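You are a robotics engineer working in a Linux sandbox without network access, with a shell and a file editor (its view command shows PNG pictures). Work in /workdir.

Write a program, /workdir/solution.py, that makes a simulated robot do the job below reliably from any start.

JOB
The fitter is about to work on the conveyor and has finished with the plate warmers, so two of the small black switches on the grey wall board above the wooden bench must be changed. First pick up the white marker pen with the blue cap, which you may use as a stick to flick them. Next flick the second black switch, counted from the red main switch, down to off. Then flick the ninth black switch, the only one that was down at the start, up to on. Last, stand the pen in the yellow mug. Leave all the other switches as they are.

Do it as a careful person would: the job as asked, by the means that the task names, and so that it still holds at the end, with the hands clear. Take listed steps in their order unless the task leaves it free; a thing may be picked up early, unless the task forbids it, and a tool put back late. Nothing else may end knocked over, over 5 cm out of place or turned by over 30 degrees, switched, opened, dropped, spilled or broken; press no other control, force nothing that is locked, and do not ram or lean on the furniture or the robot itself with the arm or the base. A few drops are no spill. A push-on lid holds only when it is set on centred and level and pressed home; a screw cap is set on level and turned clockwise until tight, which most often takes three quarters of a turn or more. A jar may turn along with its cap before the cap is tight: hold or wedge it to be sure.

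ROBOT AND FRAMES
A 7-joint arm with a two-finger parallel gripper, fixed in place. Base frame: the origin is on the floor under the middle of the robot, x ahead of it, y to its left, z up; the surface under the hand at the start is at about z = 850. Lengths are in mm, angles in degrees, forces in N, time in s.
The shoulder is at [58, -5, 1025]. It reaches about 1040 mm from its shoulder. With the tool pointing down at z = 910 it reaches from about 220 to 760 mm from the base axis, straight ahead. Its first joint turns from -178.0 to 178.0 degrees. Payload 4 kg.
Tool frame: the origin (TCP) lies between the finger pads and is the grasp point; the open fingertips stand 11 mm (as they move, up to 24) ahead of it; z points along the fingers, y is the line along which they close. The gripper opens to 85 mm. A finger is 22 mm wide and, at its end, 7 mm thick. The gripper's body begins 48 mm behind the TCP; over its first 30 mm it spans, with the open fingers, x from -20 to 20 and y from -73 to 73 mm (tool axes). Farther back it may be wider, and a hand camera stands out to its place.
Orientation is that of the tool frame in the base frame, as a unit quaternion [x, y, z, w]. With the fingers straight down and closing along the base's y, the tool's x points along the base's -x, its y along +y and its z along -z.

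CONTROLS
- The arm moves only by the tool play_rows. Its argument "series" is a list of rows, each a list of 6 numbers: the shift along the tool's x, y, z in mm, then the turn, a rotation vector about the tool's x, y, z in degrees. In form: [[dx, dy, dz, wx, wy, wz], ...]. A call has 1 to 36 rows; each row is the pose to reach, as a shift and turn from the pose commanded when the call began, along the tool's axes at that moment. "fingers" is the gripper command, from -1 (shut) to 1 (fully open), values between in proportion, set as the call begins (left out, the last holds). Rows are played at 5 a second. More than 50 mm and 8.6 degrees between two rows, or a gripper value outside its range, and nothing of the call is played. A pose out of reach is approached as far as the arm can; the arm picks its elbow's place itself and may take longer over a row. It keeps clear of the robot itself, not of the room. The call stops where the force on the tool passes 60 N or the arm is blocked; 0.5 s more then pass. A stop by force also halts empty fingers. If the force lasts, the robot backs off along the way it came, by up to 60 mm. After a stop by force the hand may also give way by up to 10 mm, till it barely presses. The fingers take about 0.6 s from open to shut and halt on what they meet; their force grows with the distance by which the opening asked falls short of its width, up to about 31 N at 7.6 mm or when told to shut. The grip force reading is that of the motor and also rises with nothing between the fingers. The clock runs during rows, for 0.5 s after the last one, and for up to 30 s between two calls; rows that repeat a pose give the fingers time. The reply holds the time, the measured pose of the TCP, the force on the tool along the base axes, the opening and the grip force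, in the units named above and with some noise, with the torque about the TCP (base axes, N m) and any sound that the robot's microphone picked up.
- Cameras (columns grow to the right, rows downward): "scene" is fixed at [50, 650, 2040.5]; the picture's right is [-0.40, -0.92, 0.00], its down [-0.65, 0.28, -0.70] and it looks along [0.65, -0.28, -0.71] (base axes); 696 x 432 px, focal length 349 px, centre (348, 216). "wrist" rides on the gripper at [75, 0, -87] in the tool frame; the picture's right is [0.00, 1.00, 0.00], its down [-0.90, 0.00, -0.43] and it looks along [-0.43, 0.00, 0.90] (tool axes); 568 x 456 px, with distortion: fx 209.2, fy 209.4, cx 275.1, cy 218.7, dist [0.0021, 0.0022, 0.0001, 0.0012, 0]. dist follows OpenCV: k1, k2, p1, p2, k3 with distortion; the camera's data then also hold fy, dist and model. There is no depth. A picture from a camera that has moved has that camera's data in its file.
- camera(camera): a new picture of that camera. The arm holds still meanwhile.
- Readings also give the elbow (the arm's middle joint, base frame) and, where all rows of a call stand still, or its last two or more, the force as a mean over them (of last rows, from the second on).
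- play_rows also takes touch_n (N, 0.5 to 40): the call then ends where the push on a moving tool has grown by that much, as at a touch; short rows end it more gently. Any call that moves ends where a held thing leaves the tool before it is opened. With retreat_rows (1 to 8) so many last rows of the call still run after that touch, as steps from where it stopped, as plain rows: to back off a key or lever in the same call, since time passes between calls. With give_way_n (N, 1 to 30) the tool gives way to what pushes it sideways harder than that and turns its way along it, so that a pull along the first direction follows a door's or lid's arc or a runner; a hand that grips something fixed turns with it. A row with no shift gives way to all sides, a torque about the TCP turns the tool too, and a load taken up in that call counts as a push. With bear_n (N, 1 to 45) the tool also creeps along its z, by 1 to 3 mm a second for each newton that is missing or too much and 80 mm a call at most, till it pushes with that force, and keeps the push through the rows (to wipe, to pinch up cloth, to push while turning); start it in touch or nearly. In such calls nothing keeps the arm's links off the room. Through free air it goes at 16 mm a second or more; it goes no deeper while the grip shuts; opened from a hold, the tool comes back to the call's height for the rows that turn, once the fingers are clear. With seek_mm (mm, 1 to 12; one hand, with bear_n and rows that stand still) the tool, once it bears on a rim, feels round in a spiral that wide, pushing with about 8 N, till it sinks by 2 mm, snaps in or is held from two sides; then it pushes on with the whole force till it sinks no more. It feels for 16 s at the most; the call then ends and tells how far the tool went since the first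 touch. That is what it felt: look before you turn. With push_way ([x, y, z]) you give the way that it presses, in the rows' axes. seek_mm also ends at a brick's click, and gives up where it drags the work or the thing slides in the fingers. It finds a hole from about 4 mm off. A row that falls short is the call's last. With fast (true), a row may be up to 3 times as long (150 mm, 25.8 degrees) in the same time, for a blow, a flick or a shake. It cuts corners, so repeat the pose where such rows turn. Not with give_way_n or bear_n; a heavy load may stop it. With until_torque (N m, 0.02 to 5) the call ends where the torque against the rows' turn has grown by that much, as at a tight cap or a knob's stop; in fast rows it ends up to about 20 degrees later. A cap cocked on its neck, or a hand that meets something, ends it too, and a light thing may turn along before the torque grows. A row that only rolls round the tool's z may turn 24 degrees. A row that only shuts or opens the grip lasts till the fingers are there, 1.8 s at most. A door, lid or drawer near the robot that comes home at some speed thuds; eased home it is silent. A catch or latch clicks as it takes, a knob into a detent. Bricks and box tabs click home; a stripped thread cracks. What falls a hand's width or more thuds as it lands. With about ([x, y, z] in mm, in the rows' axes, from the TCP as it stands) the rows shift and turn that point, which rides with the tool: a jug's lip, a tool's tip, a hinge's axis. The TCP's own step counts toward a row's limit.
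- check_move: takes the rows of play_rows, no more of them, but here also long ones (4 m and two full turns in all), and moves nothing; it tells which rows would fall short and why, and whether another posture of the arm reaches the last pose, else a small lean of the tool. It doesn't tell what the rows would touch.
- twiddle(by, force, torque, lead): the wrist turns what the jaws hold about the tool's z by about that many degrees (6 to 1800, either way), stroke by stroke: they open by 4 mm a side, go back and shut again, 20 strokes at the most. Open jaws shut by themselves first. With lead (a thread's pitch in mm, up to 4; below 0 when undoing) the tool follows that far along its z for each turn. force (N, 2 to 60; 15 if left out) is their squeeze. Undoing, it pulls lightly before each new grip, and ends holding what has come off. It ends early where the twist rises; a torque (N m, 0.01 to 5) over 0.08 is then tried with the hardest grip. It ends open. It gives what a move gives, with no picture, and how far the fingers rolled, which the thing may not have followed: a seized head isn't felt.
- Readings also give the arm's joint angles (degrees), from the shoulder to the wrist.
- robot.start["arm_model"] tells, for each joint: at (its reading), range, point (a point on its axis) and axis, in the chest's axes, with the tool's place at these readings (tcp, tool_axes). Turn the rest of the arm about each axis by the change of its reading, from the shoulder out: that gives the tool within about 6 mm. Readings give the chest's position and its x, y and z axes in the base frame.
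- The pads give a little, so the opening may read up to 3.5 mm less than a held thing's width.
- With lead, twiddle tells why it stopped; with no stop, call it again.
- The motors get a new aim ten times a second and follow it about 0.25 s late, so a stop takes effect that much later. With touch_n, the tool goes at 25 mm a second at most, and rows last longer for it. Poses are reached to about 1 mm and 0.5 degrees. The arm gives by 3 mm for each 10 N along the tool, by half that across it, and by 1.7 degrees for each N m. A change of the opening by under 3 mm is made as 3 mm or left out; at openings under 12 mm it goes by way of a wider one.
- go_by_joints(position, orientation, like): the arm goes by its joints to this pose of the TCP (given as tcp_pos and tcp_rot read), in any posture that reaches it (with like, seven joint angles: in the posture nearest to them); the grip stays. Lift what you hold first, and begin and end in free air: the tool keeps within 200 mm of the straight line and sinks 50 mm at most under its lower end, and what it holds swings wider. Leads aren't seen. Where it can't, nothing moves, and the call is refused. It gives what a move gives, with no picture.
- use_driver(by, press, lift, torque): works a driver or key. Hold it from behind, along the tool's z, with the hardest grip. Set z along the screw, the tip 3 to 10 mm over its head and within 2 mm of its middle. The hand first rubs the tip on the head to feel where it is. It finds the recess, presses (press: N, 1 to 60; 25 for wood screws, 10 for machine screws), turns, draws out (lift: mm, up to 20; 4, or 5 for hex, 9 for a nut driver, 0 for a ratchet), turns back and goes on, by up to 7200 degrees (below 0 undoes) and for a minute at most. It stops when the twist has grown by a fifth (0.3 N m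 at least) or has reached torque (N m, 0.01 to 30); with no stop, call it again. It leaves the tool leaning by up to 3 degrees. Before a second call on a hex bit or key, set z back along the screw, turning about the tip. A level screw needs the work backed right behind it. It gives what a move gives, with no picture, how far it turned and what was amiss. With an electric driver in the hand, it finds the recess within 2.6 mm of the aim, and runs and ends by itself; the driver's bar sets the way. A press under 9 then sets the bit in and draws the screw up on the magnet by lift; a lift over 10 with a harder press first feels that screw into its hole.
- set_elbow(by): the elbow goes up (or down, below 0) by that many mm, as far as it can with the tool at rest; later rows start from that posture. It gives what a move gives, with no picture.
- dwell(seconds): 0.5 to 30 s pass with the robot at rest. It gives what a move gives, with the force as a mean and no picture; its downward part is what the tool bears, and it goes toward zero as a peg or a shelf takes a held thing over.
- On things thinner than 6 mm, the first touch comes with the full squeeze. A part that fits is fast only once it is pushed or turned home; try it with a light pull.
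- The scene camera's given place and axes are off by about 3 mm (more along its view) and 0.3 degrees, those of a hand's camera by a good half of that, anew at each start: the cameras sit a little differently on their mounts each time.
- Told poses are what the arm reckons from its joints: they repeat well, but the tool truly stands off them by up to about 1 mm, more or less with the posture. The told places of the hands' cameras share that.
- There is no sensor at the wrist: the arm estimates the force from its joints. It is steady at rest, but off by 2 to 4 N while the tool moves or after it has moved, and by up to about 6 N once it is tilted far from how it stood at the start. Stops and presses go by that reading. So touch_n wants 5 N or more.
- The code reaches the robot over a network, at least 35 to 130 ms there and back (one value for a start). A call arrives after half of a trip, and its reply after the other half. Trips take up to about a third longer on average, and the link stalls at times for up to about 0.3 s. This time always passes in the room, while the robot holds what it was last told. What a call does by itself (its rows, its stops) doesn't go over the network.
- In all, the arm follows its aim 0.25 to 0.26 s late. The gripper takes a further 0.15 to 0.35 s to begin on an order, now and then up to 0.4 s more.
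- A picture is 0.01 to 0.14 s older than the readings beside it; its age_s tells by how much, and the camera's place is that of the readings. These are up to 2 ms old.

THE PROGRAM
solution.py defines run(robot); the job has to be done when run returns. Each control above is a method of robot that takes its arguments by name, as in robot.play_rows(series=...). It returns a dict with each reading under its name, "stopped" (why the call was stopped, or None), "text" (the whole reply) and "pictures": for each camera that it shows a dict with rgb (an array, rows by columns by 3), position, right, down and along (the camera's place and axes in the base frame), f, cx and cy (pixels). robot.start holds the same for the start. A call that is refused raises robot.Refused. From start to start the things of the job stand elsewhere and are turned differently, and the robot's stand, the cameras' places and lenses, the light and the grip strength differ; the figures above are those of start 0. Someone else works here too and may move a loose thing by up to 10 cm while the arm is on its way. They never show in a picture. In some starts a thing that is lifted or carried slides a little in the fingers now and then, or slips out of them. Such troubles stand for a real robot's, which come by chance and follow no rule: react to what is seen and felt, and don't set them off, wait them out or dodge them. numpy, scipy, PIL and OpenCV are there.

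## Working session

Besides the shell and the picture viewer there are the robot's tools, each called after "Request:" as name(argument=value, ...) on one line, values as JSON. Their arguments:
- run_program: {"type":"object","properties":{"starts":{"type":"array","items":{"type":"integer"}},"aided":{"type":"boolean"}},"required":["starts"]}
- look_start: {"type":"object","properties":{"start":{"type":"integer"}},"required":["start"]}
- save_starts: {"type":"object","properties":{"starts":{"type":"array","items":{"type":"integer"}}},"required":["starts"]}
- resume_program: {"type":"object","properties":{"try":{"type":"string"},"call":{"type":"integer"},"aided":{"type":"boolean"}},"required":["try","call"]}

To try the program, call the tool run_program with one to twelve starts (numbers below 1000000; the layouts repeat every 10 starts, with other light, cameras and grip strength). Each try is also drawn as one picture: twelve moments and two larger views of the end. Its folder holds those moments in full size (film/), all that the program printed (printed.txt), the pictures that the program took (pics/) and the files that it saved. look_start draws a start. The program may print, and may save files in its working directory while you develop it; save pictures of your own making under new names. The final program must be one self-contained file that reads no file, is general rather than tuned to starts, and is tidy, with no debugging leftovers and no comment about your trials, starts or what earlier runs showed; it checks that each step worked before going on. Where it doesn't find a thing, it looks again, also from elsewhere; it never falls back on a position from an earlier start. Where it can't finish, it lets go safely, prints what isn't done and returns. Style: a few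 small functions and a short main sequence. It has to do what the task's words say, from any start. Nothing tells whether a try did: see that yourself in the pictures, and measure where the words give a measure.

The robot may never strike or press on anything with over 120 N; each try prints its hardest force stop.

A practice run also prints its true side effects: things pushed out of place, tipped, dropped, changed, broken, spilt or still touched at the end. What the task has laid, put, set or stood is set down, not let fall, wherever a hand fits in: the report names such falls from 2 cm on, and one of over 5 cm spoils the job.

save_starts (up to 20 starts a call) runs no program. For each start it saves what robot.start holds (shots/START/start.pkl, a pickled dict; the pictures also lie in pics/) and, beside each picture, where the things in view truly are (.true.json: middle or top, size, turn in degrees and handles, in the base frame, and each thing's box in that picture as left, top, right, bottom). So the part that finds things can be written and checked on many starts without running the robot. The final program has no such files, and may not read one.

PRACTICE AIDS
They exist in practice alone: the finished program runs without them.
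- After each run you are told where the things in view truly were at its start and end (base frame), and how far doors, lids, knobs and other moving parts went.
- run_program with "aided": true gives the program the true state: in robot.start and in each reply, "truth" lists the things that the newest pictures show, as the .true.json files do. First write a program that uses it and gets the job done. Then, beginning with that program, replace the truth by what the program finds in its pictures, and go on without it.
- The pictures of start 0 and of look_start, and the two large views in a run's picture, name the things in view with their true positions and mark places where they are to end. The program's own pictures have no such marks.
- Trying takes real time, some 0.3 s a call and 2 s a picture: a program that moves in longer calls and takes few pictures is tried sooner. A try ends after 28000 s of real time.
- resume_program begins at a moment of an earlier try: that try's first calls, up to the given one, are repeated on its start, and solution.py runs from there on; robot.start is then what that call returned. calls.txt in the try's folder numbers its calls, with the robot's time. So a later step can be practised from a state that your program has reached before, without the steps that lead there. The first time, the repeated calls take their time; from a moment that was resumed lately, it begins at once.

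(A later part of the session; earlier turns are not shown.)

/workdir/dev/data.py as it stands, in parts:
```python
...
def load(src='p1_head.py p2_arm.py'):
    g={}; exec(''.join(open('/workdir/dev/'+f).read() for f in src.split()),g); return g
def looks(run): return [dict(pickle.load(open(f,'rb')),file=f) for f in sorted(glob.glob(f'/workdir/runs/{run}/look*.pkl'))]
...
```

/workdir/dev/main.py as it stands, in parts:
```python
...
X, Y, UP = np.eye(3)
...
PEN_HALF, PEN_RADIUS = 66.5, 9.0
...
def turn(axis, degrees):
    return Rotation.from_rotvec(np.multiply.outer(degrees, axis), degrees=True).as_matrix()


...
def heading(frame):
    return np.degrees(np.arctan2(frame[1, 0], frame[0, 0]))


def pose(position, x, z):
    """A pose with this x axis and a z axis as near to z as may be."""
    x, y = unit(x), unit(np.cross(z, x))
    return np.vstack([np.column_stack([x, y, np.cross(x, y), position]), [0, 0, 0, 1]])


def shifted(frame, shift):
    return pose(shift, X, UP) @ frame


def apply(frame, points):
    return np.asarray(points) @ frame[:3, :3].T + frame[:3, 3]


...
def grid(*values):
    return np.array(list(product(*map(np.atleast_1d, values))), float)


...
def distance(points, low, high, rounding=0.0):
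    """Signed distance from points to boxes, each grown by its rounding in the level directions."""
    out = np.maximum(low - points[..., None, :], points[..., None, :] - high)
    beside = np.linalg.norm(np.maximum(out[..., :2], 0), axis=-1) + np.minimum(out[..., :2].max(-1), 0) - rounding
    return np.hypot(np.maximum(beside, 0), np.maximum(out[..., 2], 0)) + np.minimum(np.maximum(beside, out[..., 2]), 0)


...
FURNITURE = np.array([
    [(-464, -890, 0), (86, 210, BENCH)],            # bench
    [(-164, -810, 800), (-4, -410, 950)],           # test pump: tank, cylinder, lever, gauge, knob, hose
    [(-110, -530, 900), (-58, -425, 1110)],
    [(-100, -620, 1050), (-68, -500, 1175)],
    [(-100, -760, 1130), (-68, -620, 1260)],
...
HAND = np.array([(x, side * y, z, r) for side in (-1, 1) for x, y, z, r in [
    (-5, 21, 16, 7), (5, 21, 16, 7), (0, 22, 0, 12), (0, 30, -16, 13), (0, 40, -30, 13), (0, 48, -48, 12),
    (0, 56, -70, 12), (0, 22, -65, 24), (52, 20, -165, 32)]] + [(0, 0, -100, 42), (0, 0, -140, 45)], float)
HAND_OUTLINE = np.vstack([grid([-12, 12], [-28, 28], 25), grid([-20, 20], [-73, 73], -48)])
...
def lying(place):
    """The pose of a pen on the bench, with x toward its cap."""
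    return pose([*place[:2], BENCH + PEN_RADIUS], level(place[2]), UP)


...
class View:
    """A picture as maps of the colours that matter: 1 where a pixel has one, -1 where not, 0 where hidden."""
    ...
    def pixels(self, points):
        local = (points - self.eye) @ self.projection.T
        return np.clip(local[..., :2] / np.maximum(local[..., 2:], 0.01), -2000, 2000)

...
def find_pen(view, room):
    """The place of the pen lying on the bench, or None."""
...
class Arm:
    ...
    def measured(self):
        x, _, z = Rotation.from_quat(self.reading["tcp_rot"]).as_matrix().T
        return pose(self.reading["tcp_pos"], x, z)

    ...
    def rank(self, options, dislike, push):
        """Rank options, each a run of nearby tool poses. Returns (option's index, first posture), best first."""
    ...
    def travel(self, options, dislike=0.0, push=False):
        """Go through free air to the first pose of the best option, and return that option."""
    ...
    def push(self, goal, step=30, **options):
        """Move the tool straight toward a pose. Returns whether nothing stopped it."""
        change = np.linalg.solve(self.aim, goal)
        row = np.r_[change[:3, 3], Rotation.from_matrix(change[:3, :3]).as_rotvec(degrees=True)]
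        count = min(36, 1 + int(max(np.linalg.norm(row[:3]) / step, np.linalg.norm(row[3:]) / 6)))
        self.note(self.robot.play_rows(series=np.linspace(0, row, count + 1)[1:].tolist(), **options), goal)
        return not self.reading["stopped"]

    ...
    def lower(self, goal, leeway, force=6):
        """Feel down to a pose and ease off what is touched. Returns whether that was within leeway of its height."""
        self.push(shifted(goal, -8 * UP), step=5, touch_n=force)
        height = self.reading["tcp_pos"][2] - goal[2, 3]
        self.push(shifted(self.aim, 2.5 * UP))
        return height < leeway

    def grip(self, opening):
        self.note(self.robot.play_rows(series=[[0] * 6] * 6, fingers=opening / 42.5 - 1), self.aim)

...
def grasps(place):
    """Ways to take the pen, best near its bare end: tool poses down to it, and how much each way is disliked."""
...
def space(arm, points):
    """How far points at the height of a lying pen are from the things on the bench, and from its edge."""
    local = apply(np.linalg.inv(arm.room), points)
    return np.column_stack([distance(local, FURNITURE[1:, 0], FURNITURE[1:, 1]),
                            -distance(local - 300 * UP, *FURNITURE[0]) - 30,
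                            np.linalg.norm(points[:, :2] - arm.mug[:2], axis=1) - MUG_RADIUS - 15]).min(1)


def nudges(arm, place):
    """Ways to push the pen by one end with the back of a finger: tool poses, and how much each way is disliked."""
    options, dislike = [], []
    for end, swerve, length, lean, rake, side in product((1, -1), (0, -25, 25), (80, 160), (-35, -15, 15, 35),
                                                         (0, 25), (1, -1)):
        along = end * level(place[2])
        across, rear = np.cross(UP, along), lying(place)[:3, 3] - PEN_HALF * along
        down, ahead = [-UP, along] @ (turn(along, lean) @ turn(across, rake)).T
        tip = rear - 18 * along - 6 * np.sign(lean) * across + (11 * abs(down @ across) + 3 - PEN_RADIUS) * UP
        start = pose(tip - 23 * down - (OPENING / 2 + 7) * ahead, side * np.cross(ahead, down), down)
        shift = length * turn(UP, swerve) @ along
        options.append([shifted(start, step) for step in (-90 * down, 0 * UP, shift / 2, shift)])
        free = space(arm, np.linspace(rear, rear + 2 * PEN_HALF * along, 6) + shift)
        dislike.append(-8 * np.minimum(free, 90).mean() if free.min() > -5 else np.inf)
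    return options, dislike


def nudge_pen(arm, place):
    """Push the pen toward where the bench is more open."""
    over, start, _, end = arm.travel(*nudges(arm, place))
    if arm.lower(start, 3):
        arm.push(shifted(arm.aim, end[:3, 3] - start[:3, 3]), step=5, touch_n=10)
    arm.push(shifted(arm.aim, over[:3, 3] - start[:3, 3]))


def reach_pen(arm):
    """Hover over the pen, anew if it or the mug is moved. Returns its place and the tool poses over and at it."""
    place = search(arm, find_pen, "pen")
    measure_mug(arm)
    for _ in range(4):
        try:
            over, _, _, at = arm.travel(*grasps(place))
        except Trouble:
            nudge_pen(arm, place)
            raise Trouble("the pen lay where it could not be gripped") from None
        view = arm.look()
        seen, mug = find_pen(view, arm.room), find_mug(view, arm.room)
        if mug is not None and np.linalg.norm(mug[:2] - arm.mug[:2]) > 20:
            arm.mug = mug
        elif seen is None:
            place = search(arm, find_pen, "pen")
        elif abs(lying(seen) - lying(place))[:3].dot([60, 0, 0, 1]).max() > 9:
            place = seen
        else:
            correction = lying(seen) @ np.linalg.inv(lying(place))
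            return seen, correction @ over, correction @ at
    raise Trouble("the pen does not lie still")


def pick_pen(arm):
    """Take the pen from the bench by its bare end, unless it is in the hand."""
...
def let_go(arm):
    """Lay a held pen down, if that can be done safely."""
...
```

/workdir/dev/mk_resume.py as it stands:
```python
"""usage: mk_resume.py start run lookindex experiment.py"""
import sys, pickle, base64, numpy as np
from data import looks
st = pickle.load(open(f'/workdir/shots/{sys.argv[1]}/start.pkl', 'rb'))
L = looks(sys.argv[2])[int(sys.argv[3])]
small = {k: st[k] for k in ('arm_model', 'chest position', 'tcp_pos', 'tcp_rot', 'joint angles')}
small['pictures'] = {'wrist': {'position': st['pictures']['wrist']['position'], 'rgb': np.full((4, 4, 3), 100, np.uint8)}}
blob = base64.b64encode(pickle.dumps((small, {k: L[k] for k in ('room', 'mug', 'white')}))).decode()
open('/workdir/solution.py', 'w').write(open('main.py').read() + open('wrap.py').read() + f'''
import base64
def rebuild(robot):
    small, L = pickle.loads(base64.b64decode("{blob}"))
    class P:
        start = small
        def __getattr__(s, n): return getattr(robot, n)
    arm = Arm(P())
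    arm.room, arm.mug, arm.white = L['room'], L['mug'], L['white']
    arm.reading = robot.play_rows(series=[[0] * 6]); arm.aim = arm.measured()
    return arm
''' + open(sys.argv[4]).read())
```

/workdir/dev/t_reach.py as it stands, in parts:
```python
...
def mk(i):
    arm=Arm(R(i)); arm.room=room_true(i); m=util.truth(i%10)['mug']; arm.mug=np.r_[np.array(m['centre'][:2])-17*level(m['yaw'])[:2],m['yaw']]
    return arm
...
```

```bash
cd /workdir/dev; cat t_feas4.py; echo -----; cat t_feas5.py; echo ----; cat t_reach.py; echo ----; cat data.py; cat ../summ.py; ls ../shots | tr '\n' ' '; nproc
```

```text
from t_reach import *
import sys
from multiprocessing import Pool
def free(arm,pts,m):
    q=apply(np.linalg.inv(arm.room),pts); d=distance(q,FURNITURE[:,0],FURNITURE[:,1])
    return (d[:,1:].min()>m) and (distance(q*[1,1,0]+840*UP,FURNITURE[:1,0],FURNITURE[:1,1])<-3).all()
def job(a):
    i,(x,y,h)=a
    arm=mk(i); p=np.r_[apply(arm.room,[x,y,0])[:2],h+heading(arm.room)]; s=''
    for k in range(3):
        if arm.rank(*grasps(p),False): return s+'G'
        o,d=nudges(arm,p); r=arm.rank(o,d,False)
        if not r: return s+'x'
        sh=o[r[0][0]][-1][:3,3]-o[r[0][0]][1][:3,3]; p=p+sh*[1,1,0]; s+='n'
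    return s
P=[(-185,-538,97),(-174,-540,90),(-174,-540,-90),(-174,-620,90),(-174,-470,90),(-80,-400,0),(-80,-400,180),(-20,-280,0),(76,-340,90),(40,-340,90),(-62,-200,90),(-274,-50,90),(-194,-50,90),(-235,-145,0),(-363,-550,90),(-285,-700,90),(-230,-700,90),(-120,-100,90),(-100,-250,20)]
if __name__=='__main__':
    L=[0,2,3,4,6,9]
    with Pool(os.cpu_count()) as pool: res=pool.map(job,[(i,p) for p in P for i in L])
    for k,p in enumerate(P): print(p,res[k*len(L):(k+1)*len(L)])
-----
from t_reach import *
for i,(x,y,h) in [(0,(-174,-620,90)),(0,(-80,-400,0)),(3,(-80,-400,0)),(0,(-174,-540,90)),(2,(-274,-50,90))]:
    arm=mk(i); p=np.r_[apply(arm.room,[x,y,0])[:2],h+heading(arm.room)]
    for k in range(3):
        print(i,apply(np.linalg.inv(arm.room),p*[1,1,0])[:2], end=' ')
        if arm.rank(*grasps(p),False): print('G'); break
        o,d=nudges(arm,p); r=arm.rank(o,d,False)
        print('finite',np.isfinite(d).sum(),'best',round(min(d)),[(list(product((1, -1), (0, -25, 25), (80, 160), (-35, -15, 15, 35), (0,25), (1, -1)))[j],round(d[j])) for j,_ in r[:8:3]])
        if not r: break
        sh=o[r[0][0]][-1][:3,3]-o[r[0][0]][1][:3,3]; p=p+sh*[1,1,0]
----
from data import *
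import util,sys,time
g=load('main.py'); globals().update(g)
def room_true(i):
    Rr,t=util.room(i); return pose(Rr@[664,450,0]+t,Rr[:,0],UP)
def mk(i):
    arm=Arm(R(i)); arm.room=room_true(i); m=util.truth(i%10)['mug']; arm.mug=np.r_[np.array(m['centre'][:2])-17*level(m['yaw'])[:2],m['yaw']]
    return arm
if __name__=='__main__':
  for i in range(10):
    arm=mk(i); out=[]
    for x,y in (-270, -330), (-40, -350), (-300, -60), (-270, -580), (-100, -200), (-380, -330):
        target=apply(arm.room,[x,y,BENCH])
        r=arm.rank([[arm.viewing(target, 420, yaw, pitch)] for yaw in (0, -30, 30) for pitch in (-80, -65)],[0, 25, 10, 35, 10, 35],False)
        out.append((len(r),int(r[0][0]),int(arm.gaps(r[0][1][None]).min())) if r else None)
    o2=[]
    for x,y,h in (33,-407,103),(-60,-350,0),(-60,-350,90),(30,-350,45),(-190,-200,90),(-190,-500,90),(-290,0,90),(-400,100,0),(-260,-700,90),(-350,-520,90):
        p=np.r_[apply(arm.room,[x,y,0])[:2],h+heading(arm.room)]
        o2.append(len(arm.rank(*grasps(p),False)))
    print(i,apply(np.linalg.inv(arm.room),[0,0,0])[:2],out,o2)
----
import glob,pickle,numpy as np,cv2,os,re
np.set_printoptions(precision=1,suppress=True,linewidth=170)
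def load(src='p1_head.py p2_arm.py'):
    g={}; exec(''.join(open('/workdir/dev/'+f).read() for f in src.split()),g); return g
def looks(run): return [dict(pickle.load(open(f,'rb')),file=f) for f in sorted(glob.glob(f'/workdir/runs/{run}/look*.pkl'))]
class R:
    def __init__(s,i): s.start=pickle.load(open(f'/workdir/shots/{i}/start.pkl','rb'))
import pickle, json, numpy as np, cv2, sys
for i in range(20):
    s=pickle.load(open(f'shots/{i}/start.pkl','rb'))
    th={}
    for c in ('scene','wrist'):
        for t in json.load(open(f'shots/{i}/pics/000_{c}.true.json'))['things']:
            th.setdefault((t['name'],tuple(t['centre'])),t)
    print('==',i,s['tcp_pos'],s['tcp_rot'],s['chest position'],s['pictures']['scene']['position'],s['pictures']['scene']['along'],s['pictures']['scene']['f'],s['pictures']['wrist']['f'], s['joint angles'])
    if i<10 or 1:
      for (n,c),t in sorted(th.items()):
        if 'breaker' in n and n.split()[0] not in('conveyor','warmers'): continue
        if i>=10 and n not in ('marker pen','mug','conveyor breaker'): continue
        print('   ',n,c,t.get('size'),t.get('yaw'),t.get('tilt'),t.get('foot_top_z'),t.get('pivot',''),t.get('axis',''),t.get('handles',''))
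0 1 10 11 12 13 14 15 16 17 18 19 2 20 2016 21 22 23 24 25 26 27 28 29 3 30 31 32 33 34 35 36 37 38 39 4 40 41 42 43 44 45 46 47 48 49 5 50 51 52 53 54 55 56 57 58 59 6 7 8 9 2
```

```bash
cd /workdir/dev; diff old/main_d.py old/main_f_roll.py; sed -n 30,50p ../runs/020_start2016/calls.txt | cut -c1-150; cat montage.py; for r in 023 024 025 026; do echo $r; cat ../runs/${r}_start2016/printed.txt | cut -c1-160 | head -20; done
```

```text
630a631,660
> def space(arm, points):
>     """How far points at the height of a lying pen are from the things on the bench, and from its edge."""
>     local = apply(np.linalg.inv(arm.room), points)
>     return np.column_stack([distance(local, FURNITURE[1:, 0], FURNITURE[1:, 1]),
>                             -distance(local - 300 * UP, *FURNITURE[0]) - 30,
>                             np.linalg.norm((points - arm.mug)[:, :2], axis=1) - MUG_RADIUS - 15]).min(1)
> 
> 
> def rollings(arm, place):
>     """Ways to roll the pen sideways under the fingertips: tool poses, and how much each way is disliked."""
>     options, dislike, pen = [], [], lying(place)
>     for out, offset, lean, rake, side in product((pen[:3, 1], -pen[:3, 1]), (-45, -15, 37), (12, 25, 40),
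>                                                  (0, -25, 25), (1, -1)):
>         face, _, normal = (turn(np.cross(UP, out), lean) @ pose(np.zeros(3), out, UP)[:3, :3]).T
>         down = turn(face, rake) @ -normal
>         at = pose(apply(pen, offset * X) + PEN_RADIUS * normal - 24 * down, side * face, down)
>         options.append([shifted(at, shift) for shift in (-80 * down, 0 * UP, 50 * out)])
>         dislike.append(2 * lean + abs(rake) - 20 * space(arm, [pen[:3, 3] + 30 * out])[0])
>     return options, dislike
> 
> 
> def roll_pen(arm, place):
>     """Roll the pen toward where the bench is more open."""
>     over, at, end = arm.travel(*rollings(arm, place))
>     arm.grip(0)
>     arm.push(shifted(at, 8 * at[:3, 2]), step=5, touch_n=10)
>     arm.push(shifted(arm.aim, end[:3, 3] - at[:3, 3]))
>     arm.push(shifted(arm.aim, over[:3, 3] - at[:3, 3]))
> 
> 
636c666,670
<         over, _, _, at = arm.travel(*grasps(place))
---
>         try:
>             over, _, _, at = arm.travel(*grasps(place))
>         except Trouble:
>             roll_pen(arm, place)
>             raise Trouble("the pen lay where it could not be gripped") from None
686,689c720,721
<     spots = grid(range(-340, -200, 30), range(-480, -100, 30), BENCH + PEN_RADIUS)
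<     space = np.minimum(distance(spots, FURNITURE[1:, 0], FURNITURE[1:, 1]).min(1),
<                        np.linalg.norm(apply(arm.room, spots)[:, :2] - arm.mug[:2], axis=1) - 2 * MUG_RADIUS)
<     middle, trail = apply(arm.room, spots[space.argmax()]), 90 if arm.pen[2, 0] > -0.15 else -20
---
>     spots = apply(arm.room, grid(range(-340, -200, 30), range(-480, -100, 30), BENCH + PEN_RADIUS))
>     middle, trail = spots[space(arm, spots).argmax()], 90 if arm.pen[2, 0] > -0.15 else -20
30 49.0 s camera
31 52.9 s go_by_joints
32 55.3 s play_rows
33 57.7 s go_by_joints
34 60.1 s go_by_joints
35 62.5 s go_by_joints
36 63.3 s play_rows
37 63.4 s camera
38 66.2 s go_by_joints
39 67.5 s go_by_joints
40 68.8 s go_by_joints
41 69.6 s play_rows
42 69.7 s camera
43 73.9 s play_rows
44 76.7 s go_by_joints
45 78.2 s go_by_joints
46 79.4 s go_by_joints
47 80.2 s play_rows
48 80.3 s camera
49 83.7 s go_by_joints
50 85.0 s go_by_joints
import sys
from data import *
def montage(ims,cols,name,s=1):
    ims=[cv2.resize(i,None,fx=s,fy=s,interpolation=cv2.INTER_AREA if s<1 else cv2.INTER_CUBIC) for i in ims]
    h=max(i.shape[0] for i in ims);w=max(i.shape[1] for i in ims)
    out=np.zeros((h*((len(ims)+cols-1)//cols),w*cols,3),np.uint8)
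    for k,i in enumerate(ims): out[k//cols*h:k//cols*h+i.shape[0],k%cols*w:k%cols*w+i.shape[1]]=i
    cv2.imwrite(name,out[...,::-1])
if __name__=='__main__':
    L=looks(sys.argv[1]); ims=[]
    for k,l in enumerate(L):
        im=np.array(l['pic']['rgb']).copy(); cv2.putText(im,f"{k} {l['where']}",(5,440),0,1,(255,0,255),2); ims.append(im)
    montage(ims,4,'/tmp/m.png',.75)
023
pen [-186. -671.] 271 grasps 0
 down [ 0.42  0.   -0.91] past 1.1 [-1.1, 0.5, 1.7]
pen [-185. -671.] 270 grasps 0
 down [ 0.42 -0.   -0.91] past 0.4 [0.5, -0.6, 1.3]
pen [-186. -671.] 270 grasps 0
 down [ 0.42 -0.   -0.91] past 0.5 [-1.7, 0.8, 2.0]
pen [-186. -671.] 270 grasps 0
 down [ 0.42 -0.   -0.91] past 1.4 [-1.4, 0.7, 1.7]
pen [-185. -672.] 270 grasps 0
 down [ 0.42 -0.   -0.91] past 0.9 [-1.2, 0.3, 0.5]
pen [-185. -671.] 269 grasps 0
 down [ 0.42 -0.   -0.91] past 1.6 [-1.9, 1.0, 10.7]
024
pen [-186. -671.] 271 grasps 0
  side [ 0.42  0.   -0.91] past 2.1 [-3.3, 1.5, 7.8]
  to [-9.5 -0.2 -3.3] [-0.9, 1.2, 10.2] None
pen [-192. -671.] 270 grasps 0
  axial [ 0.21 -0.   -0.98] past -0.1 [-1.5, 0.8, 7.7]
  to [ 2.3 55.6 -1.2] [-2.1, -5.1, 9.9] None
pen [-187. -633.] 269 grasps 0
  side [ 0.42 -0.01 -0.91] past 1.0 [-3.2, -0.2, 8.2]
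  to [-37.1   0.4 -12.8] [6.5, 1.2, 9.2] None
pen [-200. -632.] 267 grasps 0
  side [ 0.21 -0.01 -0.98] past -0.2 [-1.3, 1.1, 6.9]
  to [-46.6   2.7 -15.3] [1.2, -0.5, -0.1] None
pen [-200. -632.] 266 grasps 0
  diag [ 0.21 -0.01 -0.98] past 0.0 [-3.0, 1.3, 7.7]
  to [-20.3  67.1 -15.4] [2.3, -9.0, 14.3] None
pen [-199. -628.] 266 grasps 0
025
pen [-186. -671.] 271 grasps 0
 down [ 0.23  0.43 -0.88] shift [-70. -72.   0.]
 lower -4.4 True
pen [-185. -671.] 270 grasps 0
 down [ 0.52  0.42 -0.74] shift [-57. -57.   0.]
 lower -4.1 True
pen [-186. -671.] 271 grasps 0
026
pen [-186. -671.] 271 grasps 0
 down [ 0.23  0.42 -0.88] shift [-70. -71.   0.]
 lower -4.2 True
pen [-183. -682.] 269 grasps 0
 down [ 0.53  0.41 -0.74] shift [-58. -55.   0.]
 lower -3.9 True
pen [-181. -687.] 268 grasps 0
```

View /workdir/runs/020_start2016/film.png

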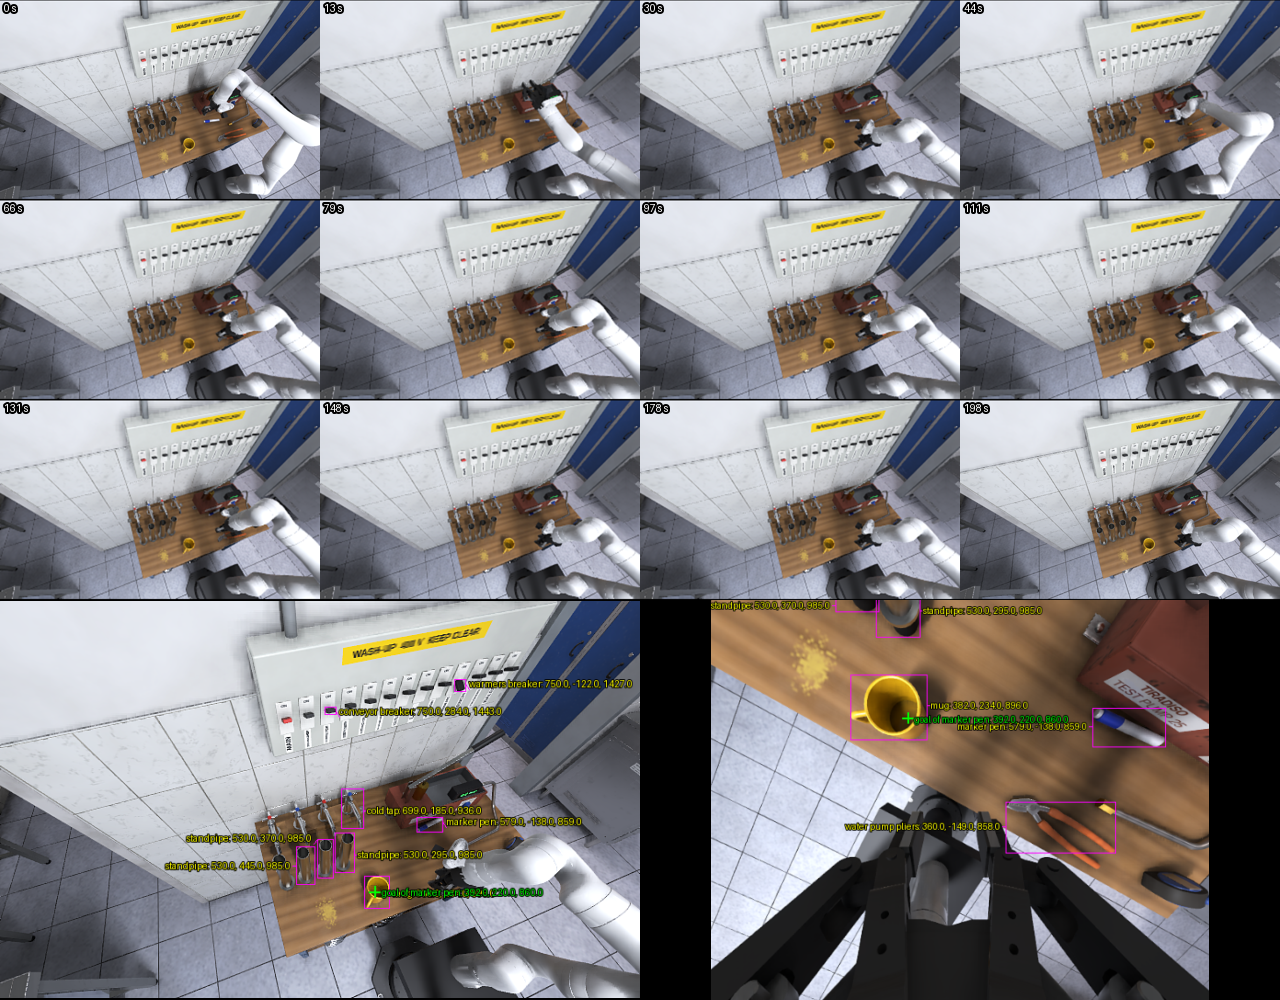

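```bash
cd /workdir/dev; python - <<'E'
s=open('old/main_e_nudge.py').read()
a=s.index('def nudges(arm, place):'); b=s.index('def reach_pen(arm):')
s=s[:a]+'''def drags(arm, place):
    """Ways to drag the pen lengthwise under the fingertips: tool poses, and how much each way is disliked."""
    options, dislike, pen = [], [], lying(place)
    for along, offset, length, lean, side in product((pen[:3, 0], -pen[:3, 0]), (-45, 0, 45), (70, 140),
                                                     (-30, -15, 15, 30), (1, -1)):
        down = turn(along, lean) @ -UP
        at = pose(pen[:3, 3] + offset * along - (PEN_RADIUS + 24) * down, side * np.cross(along, down), down)
        options.append([shifted(at, shift) for shift in (-80 * down, 0 * UP, length / 2 * along, length * along)])
        free = space(arm, apply(pen, grid(range(-60, 61, 20), 0, 0)) + length * along)
        dislike.append(offset + 2 * abs(lean) - 8 * np.minimum(free, 90).mean() if free.min() > -5 else np.inf)
    return options, dislike


def drag_pen(arm, place):
    """Drag the pen toward where the bench is more open."""
    over, at, _, end = arm.travel(*drags(arm, place))
    arm.grip(0)
    if arm.lower(at, 5):
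        arm.push(arm.aim, bear_n=12)
        arm.push(shifted(arm.measured(), end[:3, 3] - at[:3, 3]), step=5, bear_n=12)
    arm.aim = arm.measured()
    arm.push(shifted(arm.aim, over[:3, 3] - at[:3, 3]))


'''+s[b:]
s=s.replace('nudge_pen(arm, place)','drag_pen(arm, place)')
open('main.py','w').write(s)
E
cat > t_feas6.py <<'E'
from t_reach import *
from multiprocessing import Pool
def job(a):
    i,(x,y,h)=a
    arm=mk(i); p=np.r_[apply(arm.room,[x,y,0])[:2],h+heading(arm.room)]; s=''
    for k in range(5):
        if arm.rank(*grasps(p),False): return s+'G'
        o,d=drags(arm,p); r=arm.rank(o,d,False)
        if not r: return s+'x'
        sh=o[r[0][0]][-1][:3,3]-o[r[0][0]][1][:3,3]; p=p+0.7*sh*[1,1,0]; s+='n'
    return s
P=[(-185,-538,97),(-185,-671,90),(-175,-540,90),(-175,-620,90),(-175,-470,90),(-80,-399,0),(-20,-281,0),(75,-340,90),(40,-340,90),(-63,-200,90),(-275,-50,90),(-193,-50,90),(-235,-146,0),(-362,-550,90),(-284,-700,90),(-230,-700,90),(-120,-100,90),(-100,-250,20)]
if __name__=='__main__':
    L=[0,2,4,6,9]
    with Pool(os.cpu_count()) as pool: res=pool.map(job,[(i,p) for p in P for i in L])
    for k,p in enumerate(P): print(p,res[k*len(L):(k+1)*len(L)])
E
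time OMP_NUM_THREADS=1 python t_feas6.py
```

```text
(-185, -538, 97) ['nG', 'nG', 'nG', 'nG', 'nG']
(-185, -671, 90) ['nnnG', 'nnnG', 'nnnG', 'nnnG', 'nnnG']
(-175, -540, 90) ['nG', 'nG', 'nG', 'nG', 'nG']
(-175, -620, 90) ['nnnnG', 'nnG', 'nnG', 'nnG', 'nnnnG']
(-175, -470, 90) ['nG', 'nG', 'nG', 'nG', 'nG']
(-80, -399, 0) ['nG', 'nG', 'nG', 'nG', 'nG']
(-20, -281, 0) ['G', 'G', 'G', 'G', 'G']
(75, -340, 90) ['x', 'x', 'x', 'x', 'x']
(40, -340, 90) ['x', 'x', 'x', 'x', 'x']
(-63, -200, 90) ['x', 'x', 'x', 'x', 'x']
(-275, -50, 90) ['nnnnn', 'nnnnn', 'nnnnn', 'nnnnn', 'nnnnn']
(-193, -50, 90) ['x', 'x', 'x', 'x', 'x']
(-235, -146, 0) ['x', 'nnnnn', 'x', 'x', 'nnnnn']
(-362, -550, 90) ['nG', 'nG', 'nG', 'nG', 'nG']
(-284, -700, 90) ['nG', 'nG', 'nG', 'nG', 'nG']
(-230, -700, 90) ['G', 'G', 'G', 'G', 'G']
(-120, -100, 90) ['x', 'x', 'x', 'x', 'x']
(-100, -250, 20) ['G', 'G', 'G', 'G', 'G']
real	0m57.665s
user	1m49.706s
sys	0m2.861s
```

```bash
cd /workdir/dev; grep -n "def drag_pen" main.py; cat > e4.py <<'E'
def run(robot):
    arm = rebuild(robot)
    global drag_pen
    inner = drag_pen
    def drag_pen(arm, place):
        print('pen', apply(np.linalg.inv(arm.room), place * [1, 1, 0])[:2].round(), round(place[2] - heading(arm.room)))
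        inner(arm, place)
    for _ in range(6):
        try:
            pick_pen(arm)
            print('picked')
            break
        except Trouble as t:
            print('trouble', t)
            let_go(arm)
E
python mk_resume.py 2016 021_start2016 8 e4.py; python -c "import ast;ast.parse(open('/workdir/solution.py').read())"
```

```text
652:def drag_pen(arm, place):
```

Request:
resume_program(try="021_start2016", call=43)

```text
start 2016: the program ran to its end; ended at 289 s after 126 calls; force stops 0; side effects: none; picture: runs/027_start2016/film.png
truly, at the start (base frame, mm): marker pen middle [515.0, -67.0, 859.0], turned 78.0 degrees; conveyor breaker middle [750.0, 284.0, 1443.0], turned to 60.0 degrees (shut 0.0, open 60.0); warmers breaker middle [750.0, -122.0, 1427.0], turned to -0.0 degrees (shut 0.0, open 60.0); mug middle [382.0, 234.0, 896.0], turned 127.0 degrees; standpipe middle [530.0, 295.0, 985.0], turned 0.0 degrees; cold tap middle [699.0, 185.0, 936.0], turned -90.0 degrees; test pump lever middle [680.0, -223.0, 1160.0], turned to -0.0 degrees (shut 0.0, open 30.0); standpipe middle [530.0, 370.0, 985.0], turned 0.0 degrees; water pump pliers middle [360.0, -149.0, 858.0], turned 85.0 degrees; hot tap middle [699.0, 295.0, 936.0], turned -90.0 degrees; cutlery breaker middle [750.0, 52.0, 1443.0], turned to 60.0 degrees (shut 0.0, open 60.0); glasswashers breaker middle [750.0, 110.0, 1443.0], turned to 60.0 degrees (shut 0.0, open 60.0); lift breaker middle [750.0, -6.0, 1443.0], turned to 60.0 degrees (shut 0.0, open 60.0); extractor breaker middle [750.0, 168.0, 1443.0], turned to 60.0 degrees (shut 0.0, open 60.0); potwash breaker middle [750.0, -64.0, 1443.0], turned to 60.0 degrees (shut 0.0, open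 60.0); standpipe middle [530.0, 445.0, 985.0], turned 0.0 degrees
truly, at the end (base frame, mm): marker pen middle [540.0, -227.0, 861.0], turned -138.0 degrees; conveyor breaker middle [750.0, 284.0, 1443.0], turned to 60.0 degrees (shut 0.0, open 60.0); warmers breaker middle [750.0, -122.0, 1427.0], turned to -0.0 degrees (shut 0.0, open 60.0); mug middle [382.0, 234.0, 896.0], turned 127.0 degrees; test pump bleed switch middle [589.0, -320.0, 900.0], turned to -0.0 degrees (shut 0.0, open 90.0); water pump pliers middle [360.0, -149.0, 858.0], turned 85.0 degrees; test pump lever middle [680.0, -223.0, 1160.0], turned to -0.0 degrees (shut 0.0, open 30.0); tape measure middle [370.0, -400.0, 883.0], turned -60.0 degrees; cold tap middle [699.0, 185.0, 936.0], turned -90.0 degrees
truly, parts that move: conveyor breaker turns from 0 (shut) to 60 (open) degrees: 60 at the start, 60 to 60 on the way, 60 at the end; warmers breaker turns from 0 (shut) to 60 (open) degrees: -0 at the start, -0 to -0 on the way, -0 at the end; test pump lever turns from 0 (shut) to 30 (open) degrees: -0 at the start, -0 to -0 on the way, -0 at the end; cutlery breaker turns from 0 (shut) to 60 (open) degrees: 60 at the start, 60 to 60 on the way, 60 at the end; glasswashers breaker turns from 0 (shut) to 60 (open) degrees: 60 at the start, 60 to 60 on the way, 60 at the end; lift breaker turns from 0 (shut) to 60 (open) degrees: 60 at the start, 60 to 60 on the way, 60 at the end; extractor breaker turns from 0 (shut) to 60 (open) degrees: 60 at the start, 60 to 60 on the way, 60 at the end; potwash breaker turns from 0 (shut) to 60 (open) degrees: 60 at the start, 60 to 60 on the way, 60 at the end
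pen [-186. -670.] 270
 lower -3.9 True
trouble the pen lay where it could not be gripped
 lower 1.5 False
trouble the fingers did not get round the pen
 lower 4.5 False
trouble the fingers did not get round the pen
 lower 1.7 False
trouble the fingers did not get round the pen
 lower 6.1 False
trouble the fingers did not get round the pen
 lower 2.0 False
trouble the fingers did not get round the pen
```

```bash
cd /workdir/dev; cp old/main_d.py ../solution.py; python montage.py 027_start2016; python - <<'E'
from data import *
g=load('main.py'); globals().update(g)
for k,l in enumerate(looks('027_start2016')):
    v=View(l['pic'],l['white'],[apply(l['tool'],HAND_OUTLINE)]); p=find_pen(v,l['room'])
    print(k,l['where'],None if p is None else (apply(np.linalg.inv(l['room']),p*[1,1,0])[:2],round(p[2]-heading(l['room']))), apply(np.linalg.inv(l['room']),l['tool'][:3,3]))
E
sed -n 50,75p ../runs/027_start2016/calls.txt | cut -c1-140
```

```text
0 search (array([-185.9, -671.1]), 270) [-400.8 -330.1 1165.2]
1 look_into_mug (array([-186.2, -672.4]), 271) [-436.7 -313.7 1109.3]
2 search (array([-225.1, -629.8]), 222) [-400.5 -330.4 1164.9]
3 look_into_mug (array([-224.7, -631.5]), 222) [-437.2 -313.9 1109. ]
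4 reach_pen (array([-222.4, -630.6]), 223) [-216.  -593.3  967.4]
5 pick_pen (array([-222.6, -630.7]), 223) [-206.1 -603.2  903.4]
6 search (array([-225.3, -630.3]), 222) [-401.1 -330.2 1165. ]
7 look_into_mug (array([-225.2, -631.3]), 223) [-437.1 -313.6 1108.9]
8 reach_pen (array([-222.3, -630.6]), 223) [-216.3 -593.3  968. ]
9 pick_pen (array([-222.5, -630.7]), 223) [-205.3 -603.4  903.4]
10 search (array([-224.7, -630.2]), 222) [-400.8 -330.2 1164.6]
11 look_into_mug (array([-225. , -631.3]), 222) [-436.9 -314.4 1109.5]
12 reach_pen (array([-222.4, -631. ]), 223) [-215.9 -593.6  967.9]
13 pick_pen (array([-222.4, -630.7]), 223) [-205.2 -603.1  903.1]
14 search (array([-224.9, -630.3]), 222) [-400.6 -330.4 1165.1]
15 look_into_mug (array([-225.5, -631. ]), 222) [-436.9 -313.7 1109.7]
16 reach_pen (array([-222.4, -630.8]), 223) [-216.1 -593.7  967.7]
17 pick_pen (array([-222.4, -630.6]), 223) [-205.2 -603.8  903.2]
18 search (array([-224.8, -629.9]), 222) [-400.7 -329.8 1164.7]
19 look_into_mug (array([-224.9, -631.6]), 223) [-437.3 -313.7 1108.9]
20 reach_pen (array([-222.5, -631.3]), 223) [-216.3 -593.3  967.5]
21 pick_pen (array([-222.4, -630.8]), 223) [-205.8 -604.4  903.9]
50 77.5 s camera
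51 80.1 s go_by_joints
52 81.4 s go_by_joints
53 82.8 s go_by_joints
54 83.6 s play_rows
55 83.7 s camera
56 89.4 s go_by_joints
57 92.3 s go_by_joints
58 95.3 s go_by_joints
59 96.1 s play_rows
60 98.3 s play_rows
61 102.7 s play_rows
62 103.5 s play_rows
63 104.3 s play_rows
64 110.7 s play_rows
65 112.0 s play_rows
66 114.2 s play_rows
67 117.7 s go_by_joints
68 120.3 s go_by_joints
69 122.8 s go_by_joints
70 123.6 s play_rows
71 123.7 s camera
72 126.5 s go_by_joints
73 127.3 s play_rows
74 127.3 s camera
75 130.6 s go_by_joints
```

View /tmp/m.png

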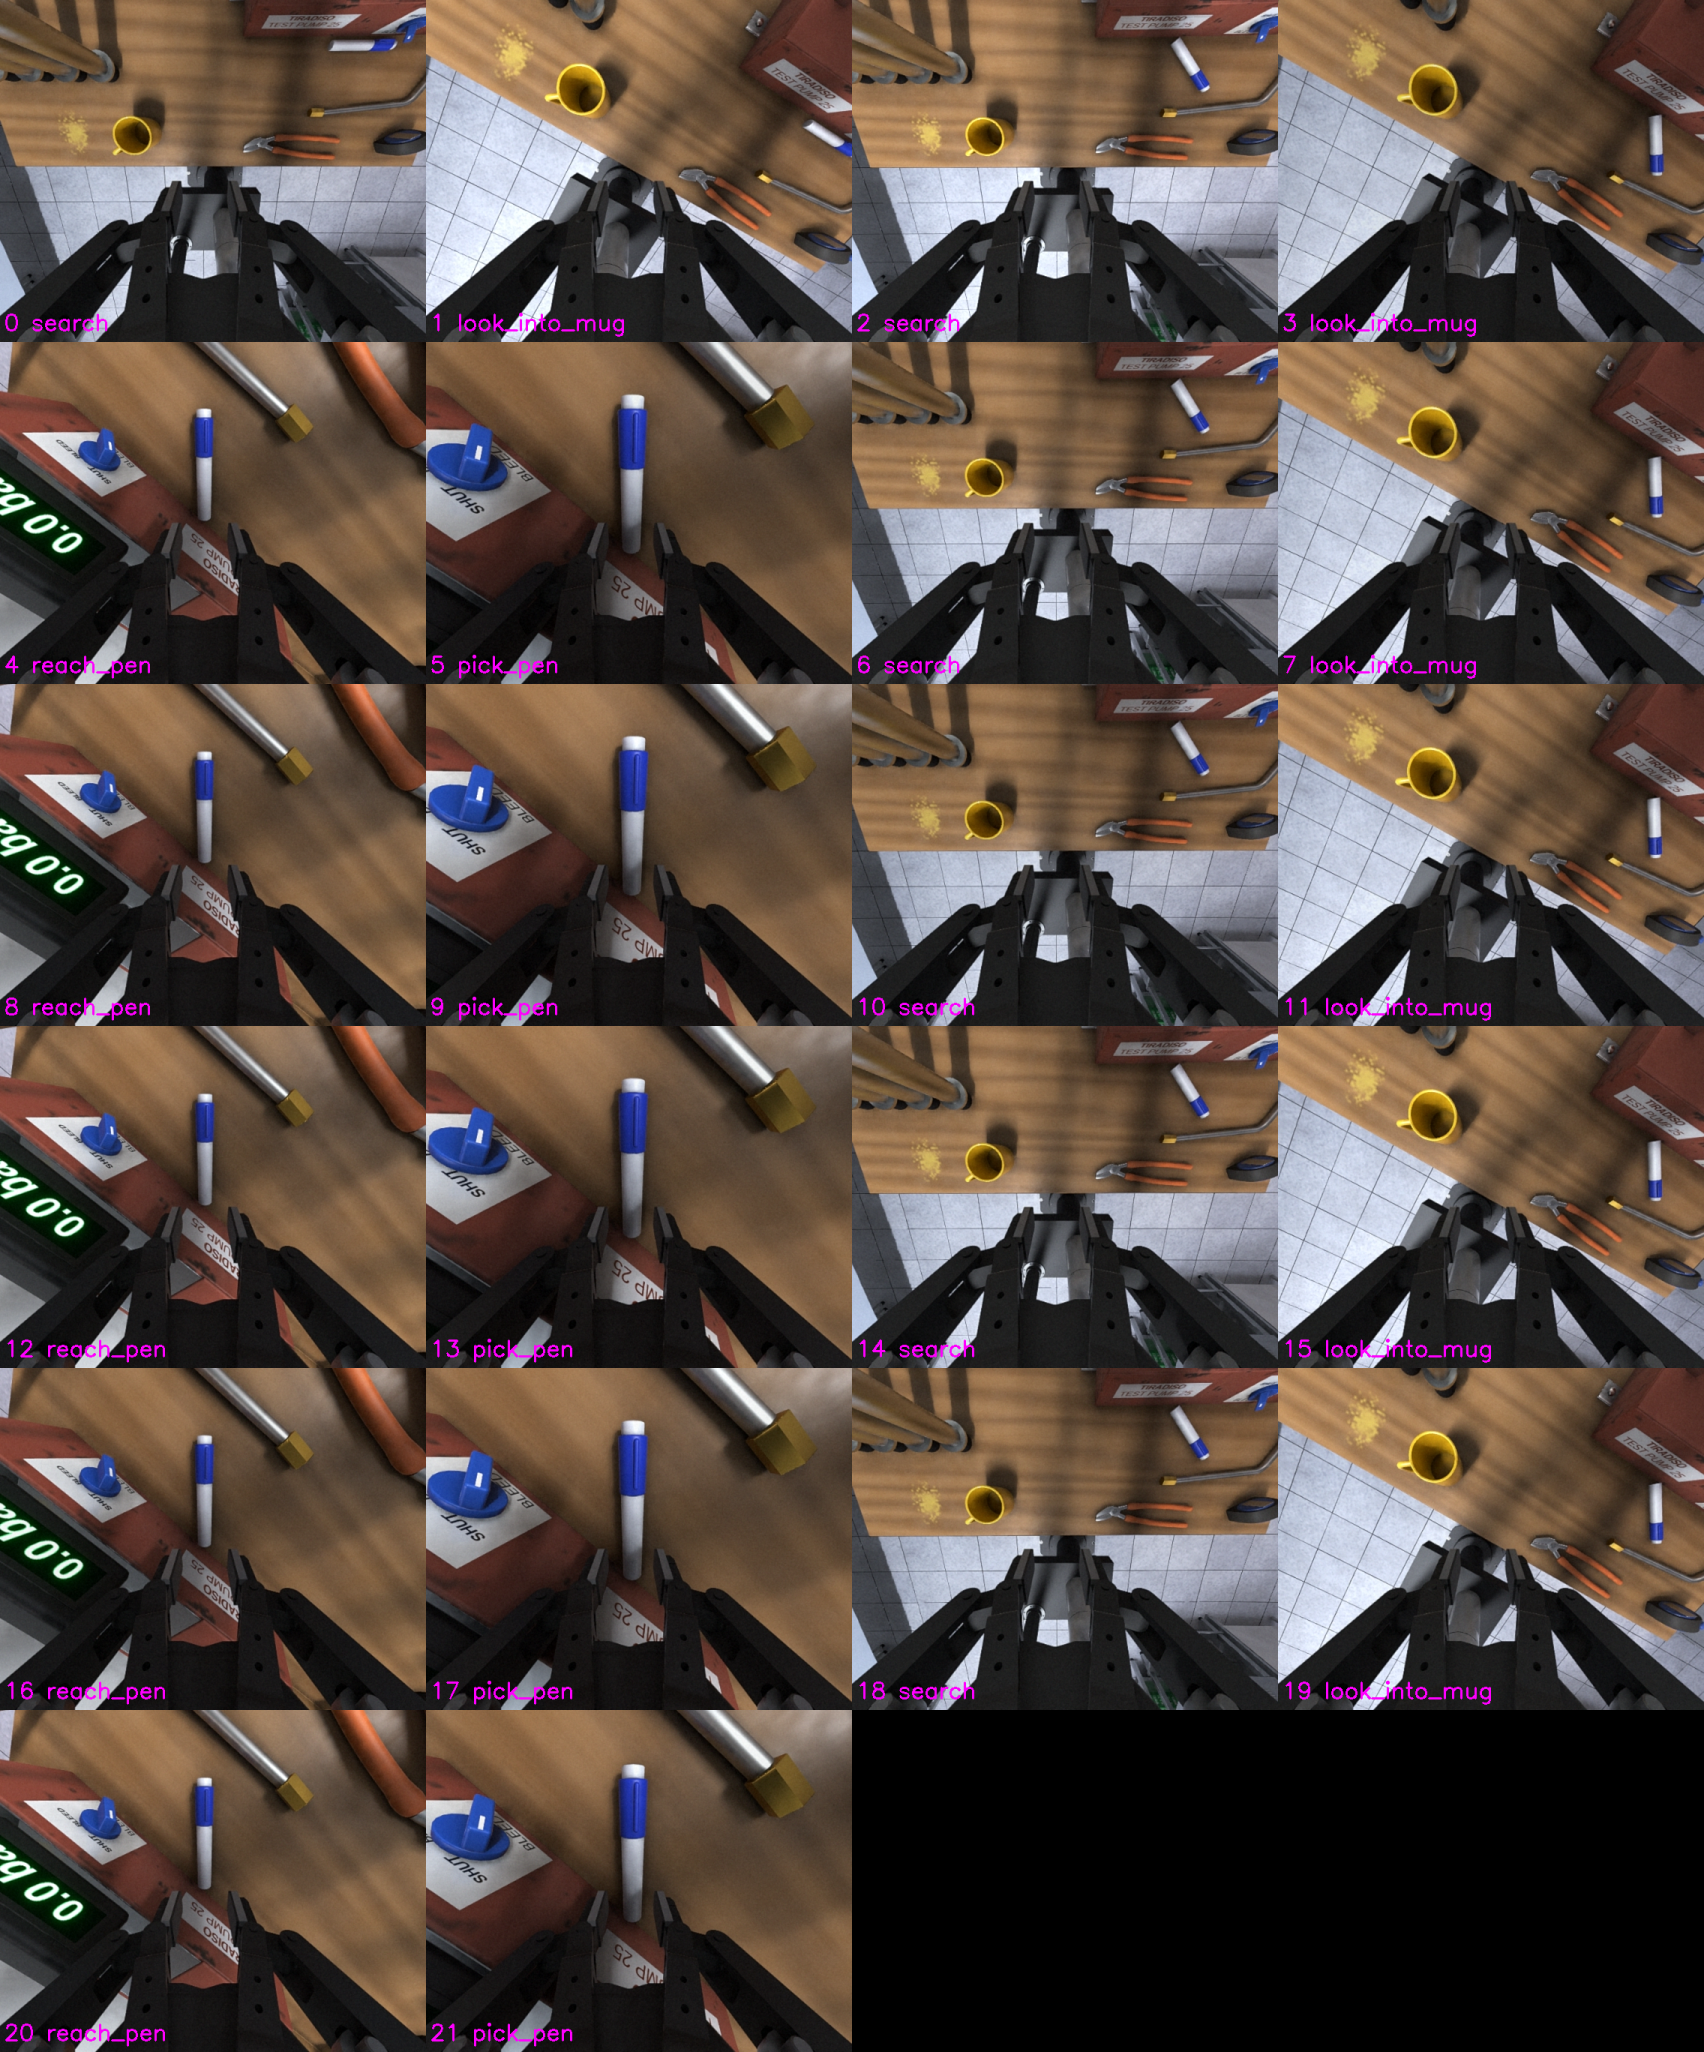

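```bash
cd /workdir/dev; python - <<'E'
from data import *
g=load('main.py'); globals().update(g)
L=looks('027_start2016'); l=L[5]; room=l['room']
t=l['tool']; at=shifted(t,25*t[:3,2])
print('axes in room',(np.linalg.inv(room)@at)[:3].round(2))
c=apply(np.linalg.inv(room)@at,HAND[:,:3]); d=distance(c,FURNITURE[:,0],FURNITURE[:,1])-HAND[:,3:]
for h,r in zip(HAND,d): print(h, r[1:].min().round(1), r[1:].argmin()+1, r[0].round(1))
edge=grid(-164,range(-660,-520,10),950)
print(apply(np.linalg.inv(at)@room,edge))
# draw the modelled tank edge and hand balls into the picture
v=View(l['pic'],l['white']); im=cv2.resize(np.array(l['pic']['rgb']),None,fx=2,fy=2,interpolation=cv2.INTER_CUBIC); im=(255*(im/255.)**.55).astype(np.uint8)
for z in 850,950:
    for p in v.pixels(apply(room,grid(-164,range(-810,-409,5),z))): cv2.circle(im,tuple((2*p).astype(int)),2,(0,255,0),-1)
for h in HAND:
    if h[2]>-75:
        w=apply(t,h[:3]); p=v.pixels(w); r=h[3]*l['pic']['f']/((w-v.eye)@np.array(l['pic']['along'])); cv2.circle(im,tuple((2*p).astype(int)),int(2*r),(255,0,255),1)
cv2.imwrite('/tmp/o.png',im[...,::-1])
E
```

```text
axes in room [[  -0.7   -0.7    0.1 -202.9]
 [  -0.7    0.7   -0.1 -606.6]
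 [  -0.    -0.2   -1.   878.8]]
[ -5. -21.  16.   7.] 12.2 1 10.0
[  5. -21.  16.   7.] 19.5 1 10.0
[  0. -22.   0.  12.] 12.2 1 20.9
[  0. -30. -16.  13.] 7.9 1 37.1
[  0. -40. -30.  13.] 3.0 1 52.8
[  0. -48. -48.  12.] 0.9 1 72.9
[  0. -56. -70.  12.] 1.1 1 96.0
[  0. -22. -65.  24.] 8.5 1 72.8
[  52.  -20. -165.   32.] 57.8 5 162.7
[-5. 21. 16.  7.] 40.3 1 2.2
[ 5. 21. 16.  7.] 47.6 1 2.2
[ 0. 22.  0. 12.] 41.6 1 12.7
[  0.  30. -16.  13.] 48.0 1 26.0
[  0.  40. -30.  13.] 52.3 7 37.9
[  0.  48. -48.  12.] 55.0 7 55.1
[  0.  56. -70.  12.] 64.9 7 75.2
[  0.  22. -65.  24.] 37.9 1 64.6
[  52.   20. -165.   32.] 83.6 5 155.2
[   0.    0. -100.   42.] 16.1 5 85.1
[   0.    0. -140.   45.] 19.7 5 121.4
[[  7.7 -77.7 -57.7]
 [  0.9 -70.5 -59.1]
 [ -5.9 -63.3 -60.4]
 [-12.7 -56.1 -61.8]
 [-19.5 -48.9 -63.2]
 [-26.3 -41.7 -64.5]
 [-33.1 -34.5 -65.9]
 [-39.9 -27.3 -67.3]
 [-46.7 -20.1 -68.6]
 [-53.5 -12.8 -70. ]
 [-60.3  -5.6 -71.4]
 [-67.1   1.6 -72.7]
 [-73.9   8.8 -74.1]
 [-80.7  16.  -75.4]]
```

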